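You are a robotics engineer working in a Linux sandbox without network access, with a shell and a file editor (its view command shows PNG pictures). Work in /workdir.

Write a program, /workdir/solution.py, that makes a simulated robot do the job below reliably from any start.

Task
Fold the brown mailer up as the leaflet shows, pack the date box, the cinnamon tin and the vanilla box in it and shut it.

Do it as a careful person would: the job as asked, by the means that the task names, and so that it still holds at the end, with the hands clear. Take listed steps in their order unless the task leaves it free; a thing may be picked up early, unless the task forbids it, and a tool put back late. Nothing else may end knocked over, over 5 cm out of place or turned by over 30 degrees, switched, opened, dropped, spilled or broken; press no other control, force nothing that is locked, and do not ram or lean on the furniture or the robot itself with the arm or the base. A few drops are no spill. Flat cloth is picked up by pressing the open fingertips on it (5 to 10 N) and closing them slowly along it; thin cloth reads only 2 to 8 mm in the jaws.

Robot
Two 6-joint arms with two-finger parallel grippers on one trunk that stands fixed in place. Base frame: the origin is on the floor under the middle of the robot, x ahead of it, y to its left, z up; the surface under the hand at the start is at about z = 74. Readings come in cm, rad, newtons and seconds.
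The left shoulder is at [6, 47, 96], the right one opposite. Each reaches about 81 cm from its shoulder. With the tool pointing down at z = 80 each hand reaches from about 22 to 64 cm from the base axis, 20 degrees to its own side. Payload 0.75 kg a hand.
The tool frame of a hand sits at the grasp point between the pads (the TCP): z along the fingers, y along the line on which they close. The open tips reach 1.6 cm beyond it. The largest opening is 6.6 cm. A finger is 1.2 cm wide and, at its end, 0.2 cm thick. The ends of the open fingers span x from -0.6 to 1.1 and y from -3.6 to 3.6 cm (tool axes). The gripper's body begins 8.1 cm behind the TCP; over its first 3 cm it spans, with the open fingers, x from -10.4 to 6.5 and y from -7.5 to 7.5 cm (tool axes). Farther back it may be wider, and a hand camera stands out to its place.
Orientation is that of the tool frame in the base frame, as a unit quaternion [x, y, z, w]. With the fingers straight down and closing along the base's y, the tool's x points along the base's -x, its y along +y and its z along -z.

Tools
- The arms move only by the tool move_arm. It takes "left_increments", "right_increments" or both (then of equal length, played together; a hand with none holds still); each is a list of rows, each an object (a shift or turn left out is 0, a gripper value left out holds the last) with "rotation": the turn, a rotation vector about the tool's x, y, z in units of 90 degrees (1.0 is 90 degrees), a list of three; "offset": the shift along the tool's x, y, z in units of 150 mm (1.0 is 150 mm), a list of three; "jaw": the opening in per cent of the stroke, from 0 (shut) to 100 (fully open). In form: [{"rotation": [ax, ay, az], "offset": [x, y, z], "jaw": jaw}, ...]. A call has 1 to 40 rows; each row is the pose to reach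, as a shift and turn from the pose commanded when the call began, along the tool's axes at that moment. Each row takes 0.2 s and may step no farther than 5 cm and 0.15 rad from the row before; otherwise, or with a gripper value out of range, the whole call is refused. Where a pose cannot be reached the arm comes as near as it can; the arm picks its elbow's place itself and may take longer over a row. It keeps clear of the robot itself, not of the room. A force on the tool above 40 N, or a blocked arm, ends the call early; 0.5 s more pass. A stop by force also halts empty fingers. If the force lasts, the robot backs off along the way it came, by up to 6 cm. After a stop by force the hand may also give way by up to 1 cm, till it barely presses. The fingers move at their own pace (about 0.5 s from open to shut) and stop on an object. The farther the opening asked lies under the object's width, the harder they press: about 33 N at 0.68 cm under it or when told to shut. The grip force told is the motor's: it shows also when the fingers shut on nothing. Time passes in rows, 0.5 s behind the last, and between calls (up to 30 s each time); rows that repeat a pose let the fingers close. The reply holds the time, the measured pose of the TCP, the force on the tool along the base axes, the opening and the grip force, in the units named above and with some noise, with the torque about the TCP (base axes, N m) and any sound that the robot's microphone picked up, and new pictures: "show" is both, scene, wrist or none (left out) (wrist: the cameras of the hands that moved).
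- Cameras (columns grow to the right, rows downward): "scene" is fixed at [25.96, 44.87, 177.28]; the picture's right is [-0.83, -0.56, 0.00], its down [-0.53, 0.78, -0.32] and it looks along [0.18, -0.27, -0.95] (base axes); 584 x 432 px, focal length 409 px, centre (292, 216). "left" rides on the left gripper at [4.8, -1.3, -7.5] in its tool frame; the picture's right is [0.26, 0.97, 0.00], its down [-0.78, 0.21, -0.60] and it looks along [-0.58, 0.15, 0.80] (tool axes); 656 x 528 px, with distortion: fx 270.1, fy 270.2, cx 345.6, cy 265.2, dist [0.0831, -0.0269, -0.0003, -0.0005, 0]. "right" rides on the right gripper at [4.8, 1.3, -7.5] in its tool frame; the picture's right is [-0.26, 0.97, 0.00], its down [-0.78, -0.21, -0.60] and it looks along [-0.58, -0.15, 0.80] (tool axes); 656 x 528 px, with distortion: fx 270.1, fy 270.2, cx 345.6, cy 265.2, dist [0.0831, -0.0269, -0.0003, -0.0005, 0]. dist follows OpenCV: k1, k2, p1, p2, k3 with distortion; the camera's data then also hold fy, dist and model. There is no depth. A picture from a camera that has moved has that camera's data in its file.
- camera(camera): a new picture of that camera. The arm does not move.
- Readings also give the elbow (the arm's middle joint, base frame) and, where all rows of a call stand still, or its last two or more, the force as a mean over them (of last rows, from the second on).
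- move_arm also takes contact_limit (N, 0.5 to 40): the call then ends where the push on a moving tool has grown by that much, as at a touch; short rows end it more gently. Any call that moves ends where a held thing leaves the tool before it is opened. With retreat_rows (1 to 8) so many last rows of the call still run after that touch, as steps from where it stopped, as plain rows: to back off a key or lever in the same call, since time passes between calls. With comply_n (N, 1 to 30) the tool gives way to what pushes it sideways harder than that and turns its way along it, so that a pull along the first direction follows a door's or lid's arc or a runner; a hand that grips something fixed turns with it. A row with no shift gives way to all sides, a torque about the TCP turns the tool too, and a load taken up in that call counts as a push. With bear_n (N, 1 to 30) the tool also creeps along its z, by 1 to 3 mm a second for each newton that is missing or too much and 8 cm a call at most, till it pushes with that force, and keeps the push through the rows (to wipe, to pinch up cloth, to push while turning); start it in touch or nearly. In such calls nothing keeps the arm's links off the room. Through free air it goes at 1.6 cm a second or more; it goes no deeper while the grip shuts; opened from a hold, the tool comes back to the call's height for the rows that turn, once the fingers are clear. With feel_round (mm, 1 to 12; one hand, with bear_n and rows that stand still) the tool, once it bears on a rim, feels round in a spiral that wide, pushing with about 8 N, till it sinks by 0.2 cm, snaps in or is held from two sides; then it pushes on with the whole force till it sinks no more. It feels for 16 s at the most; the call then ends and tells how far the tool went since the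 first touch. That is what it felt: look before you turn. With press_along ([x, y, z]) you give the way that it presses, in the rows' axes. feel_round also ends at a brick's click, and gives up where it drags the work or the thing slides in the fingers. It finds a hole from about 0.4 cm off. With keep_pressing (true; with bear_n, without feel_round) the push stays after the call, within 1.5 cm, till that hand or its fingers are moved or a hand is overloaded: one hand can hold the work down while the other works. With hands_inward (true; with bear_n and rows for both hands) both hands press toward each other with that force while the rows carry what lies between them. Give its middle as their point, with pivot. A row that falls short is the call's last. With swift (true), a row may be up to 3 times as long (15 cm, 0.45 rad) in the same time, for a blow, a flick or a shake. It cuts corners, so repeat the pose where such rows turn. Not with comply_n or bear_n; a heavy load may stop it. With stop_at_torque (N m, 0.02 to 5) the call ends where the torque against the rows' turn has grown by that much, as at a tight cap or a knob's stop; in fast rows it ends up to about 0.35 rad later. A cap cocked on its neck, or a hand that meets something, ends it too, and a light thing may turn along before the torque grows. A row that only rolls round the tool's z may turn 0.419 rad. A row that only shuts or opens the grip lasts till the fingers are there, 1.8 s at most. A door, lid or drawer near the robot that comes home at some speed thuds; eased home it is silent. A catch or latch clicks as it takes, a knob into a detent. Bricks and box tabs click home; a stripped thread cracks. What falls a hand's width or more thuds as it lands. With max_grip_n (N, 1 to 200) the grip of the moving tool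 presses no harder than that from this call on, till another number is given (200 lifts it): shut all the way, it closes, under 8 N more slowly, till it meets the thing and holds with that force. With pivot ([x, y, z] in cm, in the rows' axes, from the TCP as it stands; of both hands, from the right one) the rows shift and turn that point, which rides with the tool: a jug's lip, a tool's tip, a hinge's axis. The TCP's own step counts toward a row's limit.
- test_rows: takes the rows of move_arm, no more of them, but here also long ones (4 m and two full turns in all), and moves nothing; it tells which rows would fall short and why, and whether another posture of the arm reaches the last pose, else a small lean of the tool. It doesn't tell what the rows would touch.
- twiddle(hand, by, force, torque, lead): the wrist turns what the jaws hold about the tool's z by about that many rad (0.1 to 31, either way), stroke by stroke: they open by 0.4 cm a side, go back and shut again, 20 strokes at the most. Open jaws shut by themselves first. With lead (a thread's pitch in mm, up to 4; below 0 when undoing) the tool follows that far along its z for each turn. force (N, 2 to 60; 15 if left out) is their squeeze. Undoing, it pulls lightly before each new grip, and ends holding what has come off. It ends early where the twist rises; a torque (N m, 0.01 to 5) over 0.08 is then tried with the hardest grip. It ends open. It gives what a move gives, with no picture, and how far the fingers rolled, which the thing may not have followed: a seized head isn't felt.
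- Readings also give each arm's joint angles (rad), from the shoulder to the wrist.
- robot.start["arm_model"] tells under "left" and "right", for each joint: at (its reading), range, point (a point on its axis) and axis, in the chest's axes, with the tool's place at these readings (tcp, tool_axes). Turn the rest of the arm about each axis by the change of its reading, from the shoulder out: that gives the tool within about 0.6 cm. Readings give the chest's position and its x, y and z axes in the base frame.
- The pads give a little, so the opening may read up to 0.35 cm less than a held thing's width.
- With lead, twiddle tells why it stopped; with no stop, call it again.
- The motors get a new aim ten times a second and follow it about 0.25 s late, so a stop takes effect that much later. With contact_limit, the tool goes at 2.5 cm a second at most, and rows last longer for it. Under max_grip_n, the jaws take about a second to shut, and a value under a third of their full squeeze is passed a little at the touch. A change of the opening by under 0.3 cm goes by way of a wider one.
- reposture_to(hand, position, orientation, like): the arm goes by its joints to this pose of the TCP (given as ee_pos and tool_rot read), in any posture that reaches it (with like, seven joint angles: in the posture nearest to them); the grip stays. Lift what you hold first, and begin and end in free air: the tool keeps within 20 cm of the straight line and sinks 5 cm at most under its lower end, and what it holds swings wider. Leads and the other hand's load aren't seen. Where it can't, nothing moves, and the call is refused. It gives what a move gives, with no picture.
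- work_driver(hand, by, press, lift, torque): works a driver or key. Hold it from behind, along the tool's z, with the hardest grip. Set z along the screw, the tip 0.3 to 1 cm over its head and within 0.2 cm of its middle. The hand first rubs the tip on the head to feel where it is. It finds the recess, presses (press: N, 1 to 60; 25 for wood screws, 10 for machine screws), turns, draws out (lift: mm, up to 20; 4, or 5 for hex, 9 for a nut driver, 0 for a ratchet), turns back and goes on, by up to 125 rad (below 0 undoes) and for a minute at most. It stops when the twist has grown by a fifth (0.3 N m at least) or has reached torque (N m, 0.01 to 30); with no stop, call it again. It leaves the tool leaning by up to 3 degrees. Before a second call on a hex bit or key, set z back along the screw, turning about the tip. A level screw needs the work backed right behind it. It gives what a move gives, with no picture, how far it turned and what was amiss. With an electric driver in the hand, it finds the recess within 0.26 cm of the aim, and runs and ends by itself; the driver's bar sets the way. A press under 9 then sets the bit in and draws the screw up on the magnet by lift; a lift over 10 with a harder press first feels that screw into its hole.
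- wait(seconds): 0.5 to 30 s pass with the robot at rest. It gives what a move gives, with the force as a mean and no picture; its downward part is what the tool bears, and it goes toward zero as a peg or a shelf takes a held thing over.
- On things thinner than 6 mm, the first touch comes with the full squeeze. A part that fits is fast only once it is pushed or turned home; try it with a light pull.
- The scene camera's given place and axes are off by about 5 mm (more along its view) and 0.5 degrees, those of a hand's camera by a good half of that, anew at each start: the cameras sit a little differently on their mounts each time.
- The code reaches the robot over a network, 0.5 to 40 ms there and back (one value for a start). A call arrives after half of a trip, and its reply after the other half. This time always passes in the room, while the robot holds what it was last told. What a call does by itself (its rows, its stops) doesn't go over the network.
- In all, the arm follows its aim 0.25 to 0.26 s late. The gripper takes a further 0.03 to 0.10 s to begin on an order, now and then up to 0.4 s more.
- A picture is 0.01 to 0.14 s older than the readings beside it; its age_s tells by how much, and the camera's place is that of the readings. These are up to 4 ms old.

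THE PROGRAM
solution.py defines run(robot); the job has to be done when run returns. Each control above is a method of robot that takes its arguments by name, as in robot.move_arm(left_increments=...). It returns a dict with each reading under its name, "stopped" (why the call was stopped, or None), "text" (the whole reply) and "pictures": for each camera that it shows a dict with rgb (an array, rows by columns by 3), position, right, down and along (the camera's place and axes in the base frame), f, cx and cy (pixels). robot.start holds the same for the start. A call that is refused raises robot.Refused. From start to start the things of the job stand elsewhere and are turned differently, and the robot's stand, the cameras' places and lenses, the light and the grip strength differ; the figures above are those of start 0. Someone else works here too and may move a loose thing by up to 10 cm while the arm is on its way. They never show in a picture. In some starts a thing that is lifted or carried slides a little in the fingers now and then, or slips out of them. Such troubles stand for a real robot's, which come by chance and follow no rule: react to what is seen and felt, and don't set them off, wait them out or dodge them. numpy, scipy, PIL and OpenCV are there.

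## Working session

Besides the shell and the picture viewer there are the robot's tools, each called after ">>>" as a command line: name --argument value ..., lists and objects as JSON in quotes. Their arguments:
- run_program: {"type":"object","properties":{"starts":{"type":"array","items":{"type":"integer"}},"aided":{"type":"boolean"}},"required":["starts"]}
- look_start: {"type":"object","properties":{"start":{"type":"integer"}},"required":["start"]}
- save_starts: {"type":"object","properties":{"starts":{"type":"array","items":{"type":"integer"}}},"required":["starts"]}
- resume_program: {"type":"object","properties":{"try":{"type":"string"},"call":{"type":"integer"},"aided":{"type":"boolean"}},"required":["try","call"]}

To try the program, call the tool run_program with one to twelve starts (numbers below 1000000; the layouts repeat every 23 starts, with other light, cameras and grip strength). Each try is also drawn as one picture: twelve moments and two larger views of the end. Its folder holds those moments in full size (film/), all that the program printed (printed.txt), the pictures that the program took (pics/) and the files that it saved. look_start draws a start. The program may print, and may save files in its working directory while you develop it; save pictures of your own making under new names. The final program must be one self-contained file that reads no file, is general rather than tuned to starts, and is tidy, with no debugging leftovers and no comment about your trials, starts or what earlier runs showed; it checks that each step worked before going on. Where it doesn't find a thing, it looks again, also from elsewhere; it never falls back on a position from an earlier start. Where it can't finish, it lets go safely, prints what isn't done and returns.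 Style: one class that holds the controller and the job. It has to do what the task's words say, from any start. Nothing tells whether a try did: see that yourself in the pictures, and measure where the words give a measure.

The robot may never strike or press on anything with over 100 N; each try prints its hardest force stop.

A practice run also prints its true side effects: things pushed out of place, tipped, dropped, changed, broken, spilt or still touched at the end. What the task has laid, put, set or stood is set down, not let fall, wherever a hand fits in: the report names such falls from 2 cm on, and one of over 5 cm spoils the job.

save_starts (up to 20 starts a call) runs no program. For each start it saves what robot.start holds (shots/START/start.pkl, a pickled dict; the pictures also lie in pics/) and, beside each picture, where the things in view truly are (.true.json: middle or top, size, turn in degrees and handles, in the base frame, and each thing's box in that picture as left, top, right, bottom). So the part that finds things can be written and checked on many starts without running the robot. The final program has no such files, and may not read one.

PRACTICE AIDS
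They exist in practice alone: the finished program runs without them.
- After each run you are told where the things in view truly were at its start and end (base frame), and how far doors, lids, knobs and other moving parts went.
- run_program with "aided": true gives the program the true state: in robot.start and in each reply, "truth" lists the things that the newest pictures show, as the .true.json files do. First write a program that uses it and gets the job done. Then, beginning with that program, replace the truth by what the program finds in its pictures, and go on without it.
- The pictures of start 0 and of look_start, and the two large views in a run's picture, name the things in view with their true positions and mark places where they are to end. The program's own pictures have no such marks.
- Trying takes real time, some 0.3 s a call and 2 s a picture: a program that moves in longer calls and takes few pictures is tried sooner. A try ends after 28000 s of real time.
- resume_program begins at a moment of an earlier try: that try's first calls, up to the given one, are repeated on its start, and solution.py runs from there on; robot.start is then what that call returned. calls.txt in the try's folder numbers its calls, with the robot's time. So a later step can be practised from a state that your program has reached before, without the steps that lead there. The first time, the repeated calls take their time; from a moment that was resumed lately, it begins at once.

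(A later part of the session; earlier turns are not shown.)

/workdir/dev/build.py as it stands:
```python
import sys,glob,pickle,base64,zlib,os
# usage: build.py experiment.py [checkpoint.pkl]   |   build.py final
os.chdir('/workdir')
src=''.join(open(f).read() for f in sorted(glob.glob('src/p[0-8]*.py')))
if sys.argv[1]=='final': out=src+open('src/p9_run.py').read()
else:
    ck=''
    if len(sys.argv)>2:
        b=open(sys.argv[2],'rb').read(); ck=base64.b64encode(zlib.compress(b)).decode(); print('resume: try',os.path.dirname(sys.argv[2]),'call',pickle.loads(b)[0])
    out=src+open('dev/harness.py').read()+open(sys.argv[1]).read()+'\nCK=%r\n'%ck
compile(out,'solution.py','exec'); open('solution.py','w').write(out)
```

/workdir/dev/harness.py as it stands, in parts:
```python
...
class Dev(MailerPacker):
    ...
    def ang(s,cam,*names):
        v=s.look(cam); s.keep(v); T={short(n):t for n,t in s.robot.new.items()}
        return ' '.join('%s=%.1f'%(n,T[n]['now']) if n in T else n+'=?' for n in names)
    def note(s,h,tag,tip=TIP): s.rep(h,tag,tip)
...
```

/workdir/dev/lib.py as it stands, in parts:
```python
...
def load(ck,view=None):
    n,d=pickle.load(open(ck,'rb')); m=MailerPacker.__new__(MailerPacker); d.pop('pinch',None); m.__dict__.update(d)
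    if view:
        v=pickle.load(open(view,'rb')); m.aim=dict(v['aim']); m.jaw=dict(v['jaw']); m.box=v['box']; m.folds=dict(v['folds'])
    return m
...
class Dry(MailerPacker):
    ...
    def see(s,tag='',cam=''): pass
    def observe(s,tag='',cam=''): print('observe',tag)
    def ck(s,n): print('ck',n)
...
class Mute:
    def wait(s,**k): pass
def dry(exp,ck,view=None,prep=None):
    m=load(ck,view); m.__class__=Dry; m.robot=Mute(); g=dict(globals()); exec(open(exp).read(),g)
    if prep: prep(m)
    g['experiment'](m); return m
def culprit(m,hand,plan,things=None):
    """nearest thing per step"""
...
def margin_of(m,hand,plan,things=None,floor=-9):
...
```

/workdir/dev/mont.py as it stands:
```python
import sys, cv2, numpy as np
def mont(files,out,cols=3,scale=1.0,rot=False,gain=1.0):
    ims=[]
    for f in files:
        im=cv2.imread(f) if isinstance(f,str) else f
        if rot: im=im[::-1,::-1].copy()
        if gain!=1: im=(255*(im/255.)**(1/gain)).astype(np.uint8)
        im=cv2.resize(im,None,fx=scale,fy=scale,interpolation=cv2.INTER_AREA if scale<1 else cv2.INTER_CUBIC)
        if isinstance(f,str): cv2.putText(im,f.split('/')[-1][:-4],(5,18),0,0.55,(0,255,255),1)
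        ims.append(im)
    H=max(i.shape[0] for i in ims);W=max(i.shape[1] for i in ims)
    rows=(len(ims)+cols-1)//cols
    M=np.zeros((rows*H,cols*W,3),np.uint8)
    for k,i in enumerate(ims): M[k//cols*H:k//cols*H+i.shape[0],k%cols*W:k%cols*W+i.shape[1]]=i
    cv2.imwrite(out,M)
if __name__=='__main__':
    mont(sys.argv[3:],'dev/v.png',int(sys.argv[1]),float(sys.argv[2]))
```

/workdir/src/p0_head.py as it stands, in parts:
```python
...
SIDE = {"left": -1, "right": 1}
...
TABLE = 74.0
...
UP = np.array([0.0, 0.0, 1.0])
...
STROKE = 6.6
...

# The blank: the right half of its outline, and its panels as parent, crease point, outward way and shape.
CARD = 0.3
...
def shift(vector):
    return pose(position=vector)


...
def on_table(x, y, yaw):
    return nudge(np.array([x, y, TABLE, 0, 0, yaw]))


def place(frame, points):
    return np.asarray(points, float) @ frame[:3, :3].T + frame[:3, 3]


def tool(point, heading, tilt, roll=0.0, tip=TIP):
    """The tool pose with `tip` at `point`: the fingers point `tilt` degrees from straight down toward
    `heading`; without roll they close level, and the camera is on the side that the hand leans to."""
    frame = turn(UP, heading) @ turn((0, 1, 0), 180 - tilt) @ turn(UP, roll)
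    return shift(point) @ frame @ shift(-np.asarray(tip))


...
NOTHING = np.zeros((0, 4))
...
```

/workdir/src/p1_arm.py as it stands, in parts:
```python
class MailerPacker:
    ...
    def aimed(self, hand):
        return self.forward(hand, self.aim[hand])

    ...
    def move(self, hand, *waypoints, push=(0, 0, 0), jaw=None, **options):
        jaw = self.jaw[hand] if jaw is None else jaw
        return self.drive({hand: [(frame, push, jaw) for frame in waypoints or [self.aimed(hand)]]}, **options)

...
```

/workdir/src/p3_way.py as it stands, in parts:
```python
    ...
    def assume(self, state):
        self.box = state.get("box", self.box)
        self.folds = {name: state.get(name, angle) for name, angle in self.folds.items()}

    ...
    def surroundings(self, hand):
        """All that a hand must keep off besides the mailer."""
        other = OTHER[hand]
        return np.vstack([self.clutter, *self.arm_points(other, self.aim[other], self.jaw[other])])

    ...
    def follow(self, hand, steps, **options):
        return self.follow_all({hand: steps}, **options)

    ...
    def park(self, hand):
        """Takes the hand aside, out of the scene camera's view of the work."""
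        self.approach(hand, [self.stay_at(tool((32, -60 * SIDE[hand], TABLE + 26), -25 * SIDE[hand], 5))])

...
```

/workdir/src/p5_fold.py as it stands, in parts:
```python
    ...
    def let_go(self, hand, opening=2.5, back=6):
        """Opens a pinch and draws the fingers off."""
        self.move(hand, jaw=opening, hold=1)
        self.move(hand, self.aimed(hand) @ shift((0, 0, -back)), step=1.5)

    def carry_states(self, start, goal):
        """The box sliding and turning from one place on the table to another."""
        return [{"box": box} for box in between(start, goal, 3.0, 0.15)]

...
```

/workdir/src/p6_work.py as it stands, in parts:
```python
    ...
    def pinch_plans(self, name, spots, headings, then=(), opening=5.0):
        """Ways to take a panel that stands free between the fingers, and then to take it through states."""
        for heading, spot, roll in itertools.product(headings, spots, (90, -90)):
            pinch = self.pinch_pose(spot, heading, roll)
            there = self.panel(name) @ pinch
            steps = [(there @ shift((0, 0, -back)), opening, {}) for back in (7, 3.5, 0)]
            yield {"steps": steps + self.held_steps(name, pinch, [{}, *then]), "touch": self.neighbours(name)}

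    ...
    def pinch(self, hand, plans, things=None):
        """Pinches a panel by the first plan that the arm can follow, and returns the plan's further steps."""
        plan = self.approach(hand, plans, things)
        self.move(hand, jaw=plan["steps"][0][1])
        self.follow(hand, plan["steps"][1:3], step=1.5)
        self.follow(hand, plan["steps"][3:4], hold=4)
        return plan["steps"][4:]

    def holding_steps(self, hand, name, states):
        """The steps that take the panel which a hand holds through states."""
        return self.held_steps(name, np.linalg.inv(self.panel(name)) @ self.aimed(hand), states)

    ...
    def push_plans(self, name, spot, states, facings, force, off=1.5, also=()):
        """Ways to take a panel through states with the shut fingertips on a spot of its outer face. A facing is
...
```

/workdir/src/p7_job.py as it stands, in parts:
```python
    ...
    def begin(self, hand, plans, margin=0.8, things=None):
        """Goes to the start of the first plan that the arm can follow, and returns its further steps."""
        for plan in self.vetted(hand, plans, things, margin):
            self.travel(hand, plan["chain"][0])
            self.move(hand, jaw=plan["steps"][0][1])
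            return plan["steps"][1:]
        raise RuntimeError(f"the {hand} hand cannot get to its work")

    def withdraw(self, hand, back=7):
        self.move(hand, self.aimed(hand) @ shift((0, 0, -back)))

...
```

>>> resume_program --try "runs/047_start1" --call 309 --aided true

```text
start 1: the program ran to its end; ended at 494 s after 27 calls; force stops 0; side effects: none; picture: runs/048_start1/film.png
truly, at the start (base frame, cm): brown mailer middle [34.6, 19.7, 74.1], turned -80.0 degrees; date box middle [52.7, -15.7, 76.4], turned 149.0 degrees; brown mailer inside top [35.0, 19.8, 74.3], turned -80.0 degrees; cinnamon tin middle [48.8, -23.3, 76.4], turned 153.0 degrees; vanilla box middle [45.2, -30.1, 76.4], turned 156.0 degrees; brown mailer right inner wall middle [38.5, -1.8, 74.1], turned to 0.0 degrees (shut 90.0, open 0.0); brown mailer right wall top middle [37.8, 2.0, 74.1], turned to 0.0 degrees (shut 90.0, open 0.0); brown mailer right outer wall middle [37.1, 6.0, 74.1], turned to -0.0 degrees (shut 90.0, open 0.0); brown mailer front wall middle [25.0, 18.0, 74.1], turned to 0.0 degrees (shut 90.0, open 0.0); brown mailer right front ear middle [27.4, 5.4, 74.1], turned to -0.0 degrees (shut 90.0, open 0.0); goods board middle [49.0, -22.8, 74.8], turned 152.0 degrees; brown mailer back wall middle [44.2, 21.5, 74.1], turned to -0.0 degrees (shut 90.0, open 0.0); brown mailer right back ear middle [46.4, 8.9, 74.1], turned to 0.0 degrees (shut 90.0, open 0.0); brown mailer left front ear middle [22.8, 30.5, 74.1], turned to -0.0 degrees (shut 90.0, open 0.0); brown mailer left outer wall middle [32.1, 33.5, 74.1], turned to 0.0 degrees (shut 90.0, open 0.0); brown mailer left back ear middle [41.8, 34.0, 74.1], turned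 to 0.0 degrees (shut 90.0, open 0.0)
truly, at the end (base frame, cm): brown mailer middle [34.9, 17.8, 74.1], turned 63.0 degrees; date box middle [52.7, -15.7, 76.4], turned 149.0 degrees; brown mailer inside top [34.5, 18.0, 74.3], turned 63.0 degrees; cinnamon tin middle [48.8, -23.3, 76.4], turned 153.0 degrees; vanilla box middle [45.2, -30.1, 76.4], turned 156.0 degrees; brown mailer right lid wing middle [33.8, 31.7, 87.4], turned to 0.8 degrees (shut 90.0, open 0.0); brown mailer tuck flap middle [27.5, 21.6, 96.6], turned to -0.0 degrees (shut 90.0, open 0.0); brown mailer right wall top middle [39.5, 26.7, 81.5], turned to 80.0 degrees (shut 90.0, open 0.0); red napkin middle [65.3, 66.2, 77.5]; brown mailer right outer wall middle [39.6, 27.0, 77.8], turned to 89.7 degrees (shut 90.0, open 0.0); brown mailer lid middle [28.3, 21.1, 87.4], turned to -0.8 degrees (shut 90.0, open 0.0); brown mailer right inner wall middle [39.3, 26.4, 78.0], turned to 99.4 degrees (shut 90.0, open 0.0)
truly, parts that move: brown mailer right inner wall turns from 90 (shut) to 0 (open) degrees: 0 at the start, -0.3 to 103.4 on the way, 99.4 at the end; brown mailer right wall top turns from 90 (shut) to 0 (open) degrees: 0 at the start, 0 to 94 on the way, 80 at the end; brown mailer right outer wall turns from 90 (shut) to 0 (open) degrees: -0 at the start, -0 to 90.3 on the way, 89.7 at the end; brown mailer front wall turns from 90 (shut) to 0 (open) degrees: 0 at the start, 0 to 90 on the way, 87.7 at the end; brown mailer right front ear turns from 90 (shut) to 0 (open) degrees: -0 at the start, -0 to 152.6 on the way, 89.5 at the end; brown mailer back wall turns from 90 (shut) to 0 (open) degrees: -0 at the start, -0 to 85.2 on the way, 85.2 at the end; brown mailer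 right back ear turns from 90 (shut) to 0 (open) degrees: 0 at the start, -15.6 to 154.6 on the way, 89.5 at the end; brown mailer left front ear turns from 90 (shut) to 0 (open) degrees: -0 at the start, -0 to -0 on the way, -0 at the end
   [311] upright back=84 front=86 Linner=100 Lwing=13 Ltop=79 Rbackear=92 Rfrontear=91 Router=42 | box off [ 0.  -0.1 -0.1] [-1. -0. -0.]
   [319] lean 4 clicks 0 Router=89.6 Rtop=71.7 Rinner=102.6 front=87.8 back=85.2 l tip [ 9.93 -1.08  3.82] err [-0.09 -0.08  0.19] F [-0.78 -4.21 -0.1 ] w 1.21
   [321] lean -6 clicks 0 Router=90.3 Rtop=76.9 Rinner=103.4 front=87.7 back=85.2 l tip [10.04 -1.12  3.89] err [ 0.02 -0.12  0.33] F [2.09 3.19 4.8 ] w 0.9
   [322] heard: click, click
   [323] lean -12 clicks 2 Router=90.3 Rtop=80.1 Rinner=100.1 front=87.7 back=85.2 l tip [10.2 -1.1  3.8] err [ 0.17 -0.1   0.29] F [2.04 4.17 4.3 ] w 1.19
   [325]  back=85 front=88 Linner=100 Ltop=79 Rbackear=90 Rfrontear=90 Rinner=100 Router=90 Rtop=80 | box off [-0.  0.  0.] [0. 0. 0.]
== ck locked call 325 t=481
   [330] done back=85 front=88 Linner=100 Lwing=13 Ltop=79 Rbackear=90 Rfrontear=90 Rinner=99 Router=90 Rtop=80 | box off [-0.  0.  0.] [-0.  0.  0.]
== ck rolled call 330 t=487
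   [336] free Rbackear=90 Rfrontear=90 Rinner=99 Router=90 Rtop=80 | box off [ 0.  0. -0.] [ 0. -0. -0.]
== ck free call 336 t=494
```

```bash
cd /workdir
python3 - <<'EOF'
import pickle
v=pickle.load(open('/workdir/runs/048_start1/v336.pkl','rb'))
for n in ('date box','cinnamon tin','vanilla box','goods board','brown mailer inside'):
    print(n,{k:x for k,x in v['truth'].get(n,{}).items() if k!='name'})
EOF
cat > dev/t9.py <<'EOF'
from lib import *
import copy
base=load('../runs/048_start1/ck_rolled.pkl'); base.__class__=Dry; base.robot=Mute(); base.folds['left wing']=0; base.folds['back']=88; base.folds['lid']=5
def wing_plans(m,side,last,first,tilt,roll,spot,top=150):
    wing=f'{side} wing'; inward,toward=90+90*SIDE[side],-SIDE[side]
    states=[{wing:a} for a in np.linspace(0,top,7)]
    return m.push_plans(wing,(spot[0]*SIDE[side],spot[1]),states,[((inward+toward*first,tilt,roll),(inward+toward*last,tilt,roll))],2.0)
m=copy.deepcopy(base)
R=[]
for k in itertools.product((30,45,60),(-30,-10),(50,65,80),(0,180,90,-90),((14.3,20.7),)):
    P=next(wing_plans(m,'right',*k)); R.append((margin_of(m,'left',P,floor=0),k,P))
R.sort(key=lambda r:-r[0][0])
for r in R[:6]: print('  ',np.round(r[0],2),r[1])
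print(culprit(m,'left',R[0][2]))
m=copy.deepcopy(base); m.box=on_table(32,13,np.radians(66)); m.folds['right wing']=90
R=[]
for k in itertools.product((30,45,60),(-30,-10),(50,65,80),(0,180,90,-90),((14.3,20.7),)):
    P=next(wing_plans(m,'left',*k)); R.append((margin_of(m,'right',P,NOTHING,floor=0),k,P))
R.sort(key=lambda r:-r[0][0])
for r in R[:6]: print('  ',np.round(r[0],2),r[1])
print(culprit(m,'right',R[0][2],NOTHING))
EOF
cd dev; python3 t9.py
```

```text
date box {'centre': [52.7, -15.7, 76.4], 'size': [10.5, 5.0, 1.7], 'yaw': 149.0, 'tilt': 0, 'foot_top_z': [75.6, 77.3]}
cinnamon tin {'centre': [48.8, -23.3, 76.4], 'size': [8.0, 4.5, 1.6], 'yaw': 153.0, 'tilt': 0, 'foot_top_z': [75.6, 77.2]}
vanilla box {'centre': [45.2, -30.1, 76.4], 'size': [15.0, 3.0, 1.6], 'yaw': 156.0, 'tilt': 0, 'foot_top_z': [75.6, 77.2]}
goods board {'centre': [49.0, -22.8, 74.8], 'size': [19.0, 25.0, 1.6], 'yaw': 152.0, 'tilt': 0, 'foot_top_z': [74.0, 75.6]}
brown mailer inside {'top': [34.5, 18.0, 74.3], 'size': [16.2, 9.6], 'yaw': 63.0}
   [2.18 0.22] (30, -30, 80, 180, (14.3, 20.7))
   [2.18 0.22] (30, -10, 80, 180, (14.3, 20.7))
   [2.14 0.38] (30, -30, 65, 0, (14.3, 20.7))
   [2.14 0.38] (30, -10, 65, 0, (14.3, 20.7))
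   [2.14 0.38] (30, -10, 65, 180, (14.3, 20.7))
   [2.14 0.38] (30, -30, 65, 180, (14.3, 20.7))
lee 0.22 none 6.9 | lid 4.5 | lid 3.9 | lid 4.0 | lid 4.3 | lid 4.3 | lid 4.0 | lid 3.5 | lid 2.2
   [2.16 0.13] (45, -10, 65, 0, (14.3, 20.7))
   [2.11 0.13] (30, -30, 65, 0, (14.3, 20.7))
   [2.11 0.27] (30, -10, 65, 0, (14.3, 20.7))
   [2.03 0.15] (45, -30, 50, 0, (14.3, 20.7))
   [1.9  0.27] (30, -10, 65, 90, (14.3, 20.7))
   [1.83 0.27] (30, -10, 65, -90, (14.3, 20.7))
lee 0.13 none 5.0 | none 2.9 | none 2.8 | none 2.7 | none 2.8 | lid 4.0 | lid 4.0 | lid 3.3 | lid 2.2
```

```bash
cd /workdir; python3 - <<'EOF'
s=open('src/p0_head.py').read()
s=s.replace('''# The blank: the right half''','''# The goods in the order of stacking, with their sizes, and the tilt of the hand that packs them.
GOODS = {"date box": (10.5, 5.0, 1.7), "cinnamon tin": (8.0, 4.5, 1.6), "vanilla box": (15.0, 3.0, 1.6)}
PACKING_TILT = 28

# The blank: the right half''')
open('src/p0_head.py','w').write(s)
EOF
cat >> src/p7_job.py <<'EOF'

    def fold_wing(self, hand, side):
        """Creases a wing so far that it springs back to a right angle."""
        wing, inward, toward = f"{side} wing", 90 + 90 * SIDE[side], -SIDE[side]
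        states = [{wing: angle, "lid": lid} for angle, lid in zip(np.linspace(self.folds[wing], 152, 9),
                                                                 (0, 10, 14, 14, 14, 12, 8, 4, 0))]
        facings = [((inward - 10 * toward, 65, roll), (inward + 30 * toward, 65, roll)) for roll in (0, 180, 90, -90)]
        steps = self.begin(hand, self.push_plans(wing, (14.3 * SIDE[side], 20.7), states, facings, 3.0), 0.5)
        for k in range(0,10,2):
            self.follow(hand, steps[k:k+2], step=1.2, hold=1); self.note(hand,'wing %d '%steps[k+1][2][wing]+self.ang('scene','Rwing','Lwing','lid','back'))
        self.robot.wait(seconds=12)
        self.follow(hand, [(frame, jaw, {wing: state[wing]}) for frame, jaw, state in steps[-2:3:-1]], step=1.5)
        self.withdraw(hand)
        self.assume({wing: 90, "lid": 0})
        self.observe()

    # ------------------------------------------------------------------------------------------ packing

    def packing_steps(self, name):
        """The right hand's steps that lower a good on to the stack in the mailer."""
        below = itertools.takewhile(lambda other: other != name, GOODS)
        height = CARD + sum(GOODS[other][2] for other in below) + 0.55
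        frame = self.box @ tool((0.2 if GOODS[name][0] > 12 else 1.3, -0.4, height), 0, PACKING_TILT)
        return [(shift(rise * UP) @ frame, GOODS[name][1] + 0.8, {}) for rise in (10.5 - height, 1.0, 0)]

    def pack(self, name, spot):
        """Takes a good from where it lies and sets it down in the mailer."""
        width = GOODS[name][1]
        frames = [spot @ tool((0, 0, 0.55), heading, PACKING_TILT) for heading in (0, 180)]
        frames.sort(key=lambda frame: -frame[:3, 2] @ (spot[:3, 3] - self.shoulder["right"]))
        plans = [{"steps": [(shift(rise * UP) @ frame, min(width + 2.4, STROKE), {}) for rise in (9, 2.5, 0)]} for frame in frames]
        steps = self.begin("right", plans, 0.5, self.surroundings("right")[len(self.clutter):])
        self.follow("right", steps[:1])
        self.follow("right", steps[1:], step=0.8, hold=1)
        self.move("right", jaw=0, hold=4)
        self.note("right", "gripped")
        lowering = [(frame, 0, {}) for frame, *_ in self.packing_steps(name)]
        self.move("right", shift(9 * UP) @ self.aimed("right"), step=1.5)
        self.follow("right", lowering[:1], step=2.0)
        self.follow("right", lowering[1:2], step=1.2, hold=1)
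        self.follow("right", lowering[2:], step=0.4, hold=1)
        self.note("right", "down")
        self.move("right", jaw=width + 0.8, hold=2)
        self.move("right", shift(2 * UP) @ lowering[0][0], step=1.5)
EOF
cat > dev/e25.py <<'EOF'
def experiment(m):
    m.fold_wing('left','right'); m.ck('wing1'); m.park('left')
    m.follow('right',m.holding_steps('right','front',m.carry_states(m.box,on_table(32,13,np.radians(66)))),step=1.5,hold=1)
    m.let_go('right',4,7); m.park('right'); m.observe('station'); m.ck('station')
    for name in GOODS:
        t=m.robot.truth[name]; spot=m.fix@shift((0,0,t['foot_top_z'][0]-TABLE))@on_table(*t['centre'][:2],np.radians(t['yaw']))
        m.pack(name,spot); m.see('','right'); t=m.robot.truth[name]; print(name,place(np.linalg.inv(m.box)@m.fix,t['centre']),t['yaw'],t['tilt'])
    m.park('right'); m.observe('packed'); m.ck('packed')
    m.pinch('left',m.pinch_plans('front',[(0,-11),(3,-11)],(90,110,70))); m.move('left',push=-12*UP,hold=1); m.observe('held')
    m.fold_wing('right','left'); m.park('right'); m.ck('wing2')
    m.move('left'); m.let_go('left',4,7); m.park('left'); m.observe('free'); m.ck('free')
EOF
cd dev; python3 -c "
from lib import *
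Mute.truth=pickle.load(open('../runs/048_start1/v336.pkl','rb'))['truth']
m=dry('e25.py','../runs/048_start1/ck_rolled.pkl'); " 2>&1 | tail -32
```

```text
rep left wing 0 
rep left wing 38 
rep left wing 76 
rep left wing 114 
rep left wing 152 
observe 
ck wing1
observe station
ck station
rep right gripped
rep right down
date box [-17.64 -30.23   2.4 ] 149.0 0
rep right gripped
rep right down
cinnamon tin [-26.17 -29.81   2.4 ] 153.0 0
rep right gripped
rep right down
vanilla box [-33.85 -29.33   2.4 ] 156.0 0
observe packed
ck packed
observe held
rep right wing 12 
rep right wing 47 
rep right wing 82 
rep right wing 117 
rep right wing 152 
observe 
ck wing2
observe free
ck free
```

```bash
cd /workdir; python3 dev/build.py dev/e25.py runs/048_start1/ck_rolled.pkl
```

```text
resume: try runs/048_start1 call 330
```

>>> resume_program --try "runs/048_start1" --call 330 --aided true

```text
start 1: the program ran to its end; ended at 648 s after 103 calls; force stops 0; side effects: none; picture: runs/049_start1/film.png
truly, at the start (base frame, cm): brown mailer middle [34.6, 19.7, 74.1], turned -80.0 degrees; date box middle [52.7, -15.7, 76.4], turned 149.0 degrees; brown mailer inside top [35.0, 19.8, 74.3], turned -80.0 degrees; cinnamon tin middle [48.8, -23.3, 76.4], turned 153.0 degrees; vanilla box middle [45.2, -30.1, 76.4], turned 156.0 degrees; brown mailer right inner wall middle [38.5, -1.8, 74.1], turned to 0.0 degrees (shut 90.0, open 0.0); brown mailer right wall top middle [37.8, 2.0, 74.1], turned to 0.0 degrees (shut 90.0, open 0.0); brown mailer right outer wall middle [37.1, 6.0, 74.1], turned to -0.0 degrees (shut 90.0, open 0.0); brown mailer front wall middle [25.0, 18.0, 74.1], turned to 0.0 degrees (shut 90.0, open 0.0); brown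 mailer right front ear middle [27.4, 5.4, 74.1], turned to -0.0 degrees (shut 90.0, open 0.0); goods board middle [49.0, -22.8, 74.8], turned 152.0 degrees; brown mailer back wall middle [44.2, 21.5, 74.1], turned to -0.0 degrees (shut 90.0, open 0.0); brown mailer right back ear middle [46.4, 8.9, 74.1], turned to 0.0 degrees (shut 90.0, open 0.0); brown mailer left front ear middle [22.8, 30.5, 74.1], turned to -0.0 degrees (shut 90.0, open 0.0); brown mailer left outer wall middle [32.1, 33.5, 74.1], turned to 0.0 degrees (shut 90.0, open 0.0); brown mailer left back ear middle [41.8, 34.0, 74.1], turned to 0.0 degrees (shut 90.0, open 0.0)
truly, at the end (base frame, cm): brown mailer middle [30.5, 12.8, 74.1], turned 58.0 degrees; date box middle [33.6, 15.2, 75.1], turned -116.0 degrees; brown mailer inside top [30.2, 13.0, 74.3], turned 58.0 degrees; cinnamon tin middle [33.2, 14.4, 76.8], turned -116.0 degrees; vanilla box middle [32.5, 13.6, 78.4], turned -117.0 degrees; brown mailer right lid wing middle [31.9, 22.2, 87.5], turned to 99.6 degrees (shut 90.0, open 0.0); red napkin middle [65.3, 66.2, 77.5]; brown mailer right wall top middle [35.8, 21.3, 81.5], turned to 80.2 degrees (shut 90.0, open 0.0); brown mailer tuck flap middle [24.8, 16.3, 96.7], turned to 0.0 degrees (shut 90.0, open 0.0)
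truly, parts that move: brown mailer right inner wall turns from 90 (shut) to 0 (open) degrees: 0 at the start, 0 to 103.4 on the way, 99.2 at the end; brown mailer right wall top turns from 90 (shut) to 0 (open) degrees: 0 at the start, 0 to 94 on the way, 80.2 at the end; brown mailer right outer wall turns from 90 (shut) to 0 (open) degrees: -0 at the start, -0 to 90.3 on the way, 89.7 at the end; brown mailer front wall turns from 90 (shut) to 0 (open) degrees: 0 at the start, 0 to 88.1 on the way, 84.9 at the end; brown mailer right front ear turns from 90 (shut) to 0 (open) degrees: -0 at the start, -0 to 90.9 on the way, 89.6 at the end; brown mailer back wall turns from 90 (shut) to 0 (open) degrees: -0 at the start, -0 to 91.1 on the way, 88.2 at the end; brown mailer right back ear turns from 90 (shut) to 0 (open) degrees: 0 at the start, 0 to 92.2 on the way, 89.5 at the end; brown mailer left front ear turns from 90 (shut) to 0 (open) degrees: -0 at the start, -0 to 90 on the way, 90 at the end
 wing1 call 348 t=517
   [357] station Rbackear=90 Rwing=100 Router=90 Rtop=80 | box off [ 0.3 -0.1  0. ] [-0. -0. -1.]
== ck station call 357 t=528
   [363] gripped r tip [-17.34 -30.09   1.98] err [-0.05  0.41 -0.09] F [-3.62  1.83  2.9 ] w 4.92
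   [367] down r tip [ 2.38 -0.58  3.36] err [ 1.08 -0.18  2.51] F [-5.48  0.82 12.8 ] w 4.92
   [370]  back=90 front=83 Ltop=79 Rbackear=90 Rfrontear=90 Rinner=99 Rwing=100 Router=90 Rtop=80 | box off [-1.2  1.4  0. ] [ 0. -0. -7.]
date box [ 2.23 -0.35  1.09] -116.0 0
   [376] gripped r tip [-25.86 -30.18   1.96] err [-0.03  0.06 -0.11] F [-0.05  1.74  2.9 ] w 4.38
   [380] down r tip [ 1.26 -0.39  2.64] err [-0.04  0.01  0.09] F [-1.39 -0.11  2.3 ] w 4.38
   [383]  back=89 front=83 Ltop=79 Rbackear=90 Rfrontear=90 Rinner=99 Rwing=100 Router=90 Rtop=80 | box off [-1.3  1.   0. ] [ 0. -0. -6.]
cinnamon tin [ 1.29 -0.48  2.79] -115.0 0
   [389] gripped r tip [-33.77 -29.96   2.05] err [-0.25 -0.04 -0.02] F [-0.91  1.22  2.2 ] w 2.82
   [393] down r tip [ 0.09 -0.22  4.17] err [-0.11  0.18  0.02] F [-4.08 -0.49  3.  ] w 2.82
   [396]  back=89 front=83 Ltop=79 Rbackear=90 Rfrontear=90 Rinner=99 Rwing=100 Router=90 Rtop=80 | box off [-1.3  1.   0. ] [ 0. -0. -6.]
vanilla box [ 0.27 -0.19  4.39] -116.0 0
   [399] packed Rbackear=90 Rwing=100 Rtop=80 | box off [-1.3  1.1 -0. ] [-1. -1. -6.]
== ck packed call 399 t=597
   [406] held back=89 front=84 Linner=100 Ltop=79 Rbackear=90 Rfrontear=90 Rinner=99 Rwing=100 Router=90 Rtop=80 | box off [0.  0.7 0.1] [ 1.  1. -0.]
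   [413] wing 12 Rwing=99.6 Lwing=? lid=-0.7 back=89.1 r tip [-14.37   5.8   14.59] err [-0.08  0.06 -0.12] F [ 1.94  2.01 -1.8 ] w 0.01
   [415] wing 47 Rwing=99.6 Lwing=52.2 lid=6.3 back=91.1 r tip [-12.78   0.79  13.79] err [ 0.1  -0.37  0.09] F [-0.13  3.09  0.4 ] w 0.01
   [417] wing 82 Rwing=99.6 Lwing=83.0 lid=5.1 back=91.1 r tip [-10.09  -0.3   13.74] err [ 0.15 -0.02  0.37] F [-3.64 -0.    2.4 ] w 0.01
   [419] wing 117 Rwing=? Lwing=116.1 lid=-2.2 back=91.0 r tip [-7.02  0.98 14.36] err [0.17 0.32 0.31] F [-4.09 -0.98  1.6 ] w 0.01
   [421] wing 152 Rwing=? Lwing=147.7 lid=-6.6 back=88.3 r tip [-4.91  4.16 14.74] err [-0.08  0.56 -0.  ] F [-3.42 -2.45  0.7 ] w 0.01
   [425]  back=88 front=84 Linner=100 Lwing=89 Ltop=79 Rbackear=90 Rfrontear=90 Rinner=99 Router=90 Rtop=80 | box off [ 0.1  0.  -0. ] [ 0. -0.  0.]
== ck wing2 call 427 t=641
   [433] free Rbackear=90 Rwing=100 Rtop=80 | box off [ 0.   0.1 -0. ] [ 0. -0. -0.]
== ck free call 433 t=648
```

```bash
cd /workdir; wc -l src/*.py dev/*.py; ls runs | tail -5
```

```text
   207 src/p0_head.py
   153 src/p1_arm.py
   147 src/p2_see.py
   186 src/p3_way.py
   181 src/p5_fold.py
   121 src/p6_work.py
   124 src/p7_job.py
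     8 dev/a.py
     8 dev/b.py
    41 dev/base0.py
    21 dev/base1.py
    11 dev/build.py
    19 dev/c.py
    22 dev/cal1.py
    29 dev/cal2.py
    21 dev/e1.py
     9 dev/e10.py
    17 dev/e11.py
    12 dev/e12.py
    23 dev/e13.py
    11 dev/e14.py
    15 dev/e15.py
    16 dev/e16.py
    21 dev/e17.py
    16 dev/e18.py
    22 dev/e19.py
    22 dev/e2.py
    16 dev/e20.py
    10 dev/e21.py
    19 dev/e22.py
    17 dev/e23.py
     5 dev/e24.py
    11 dev/e25.py
    19 dev/e3.py
     6 dev/e4.py
    20 dev/e5.py
    12 dev/e6.py
    22 dev/e7.py
     8 dev/e8.py
    10 dev/e9.py
    42 dev/flatfit.py
    26 dev/geo.py
    71 dev/harness.py
    18 dev/k2.py
    26 dev/kin.py
    21 dev/lag.py
    17 dev/lay.py
    85 dev/lib.py
    28 dev/misc1.py
    17 dev/mont.py
    16 dev/show.py
    17 dev/stiff.py
     9 dev/t1.py
     7 dev/t2.py
    21 dev/t3.py
    13 dev/t4.py
    25 dev/t5.py
    12 dev/t6.py
    16 dev/t7.py
    23 dev/t8.py
    21 dev/t9.py
    35 dev/tips.py
  2224 total
045_start1
046_start1
047_start1
048_start1
049_start1
```

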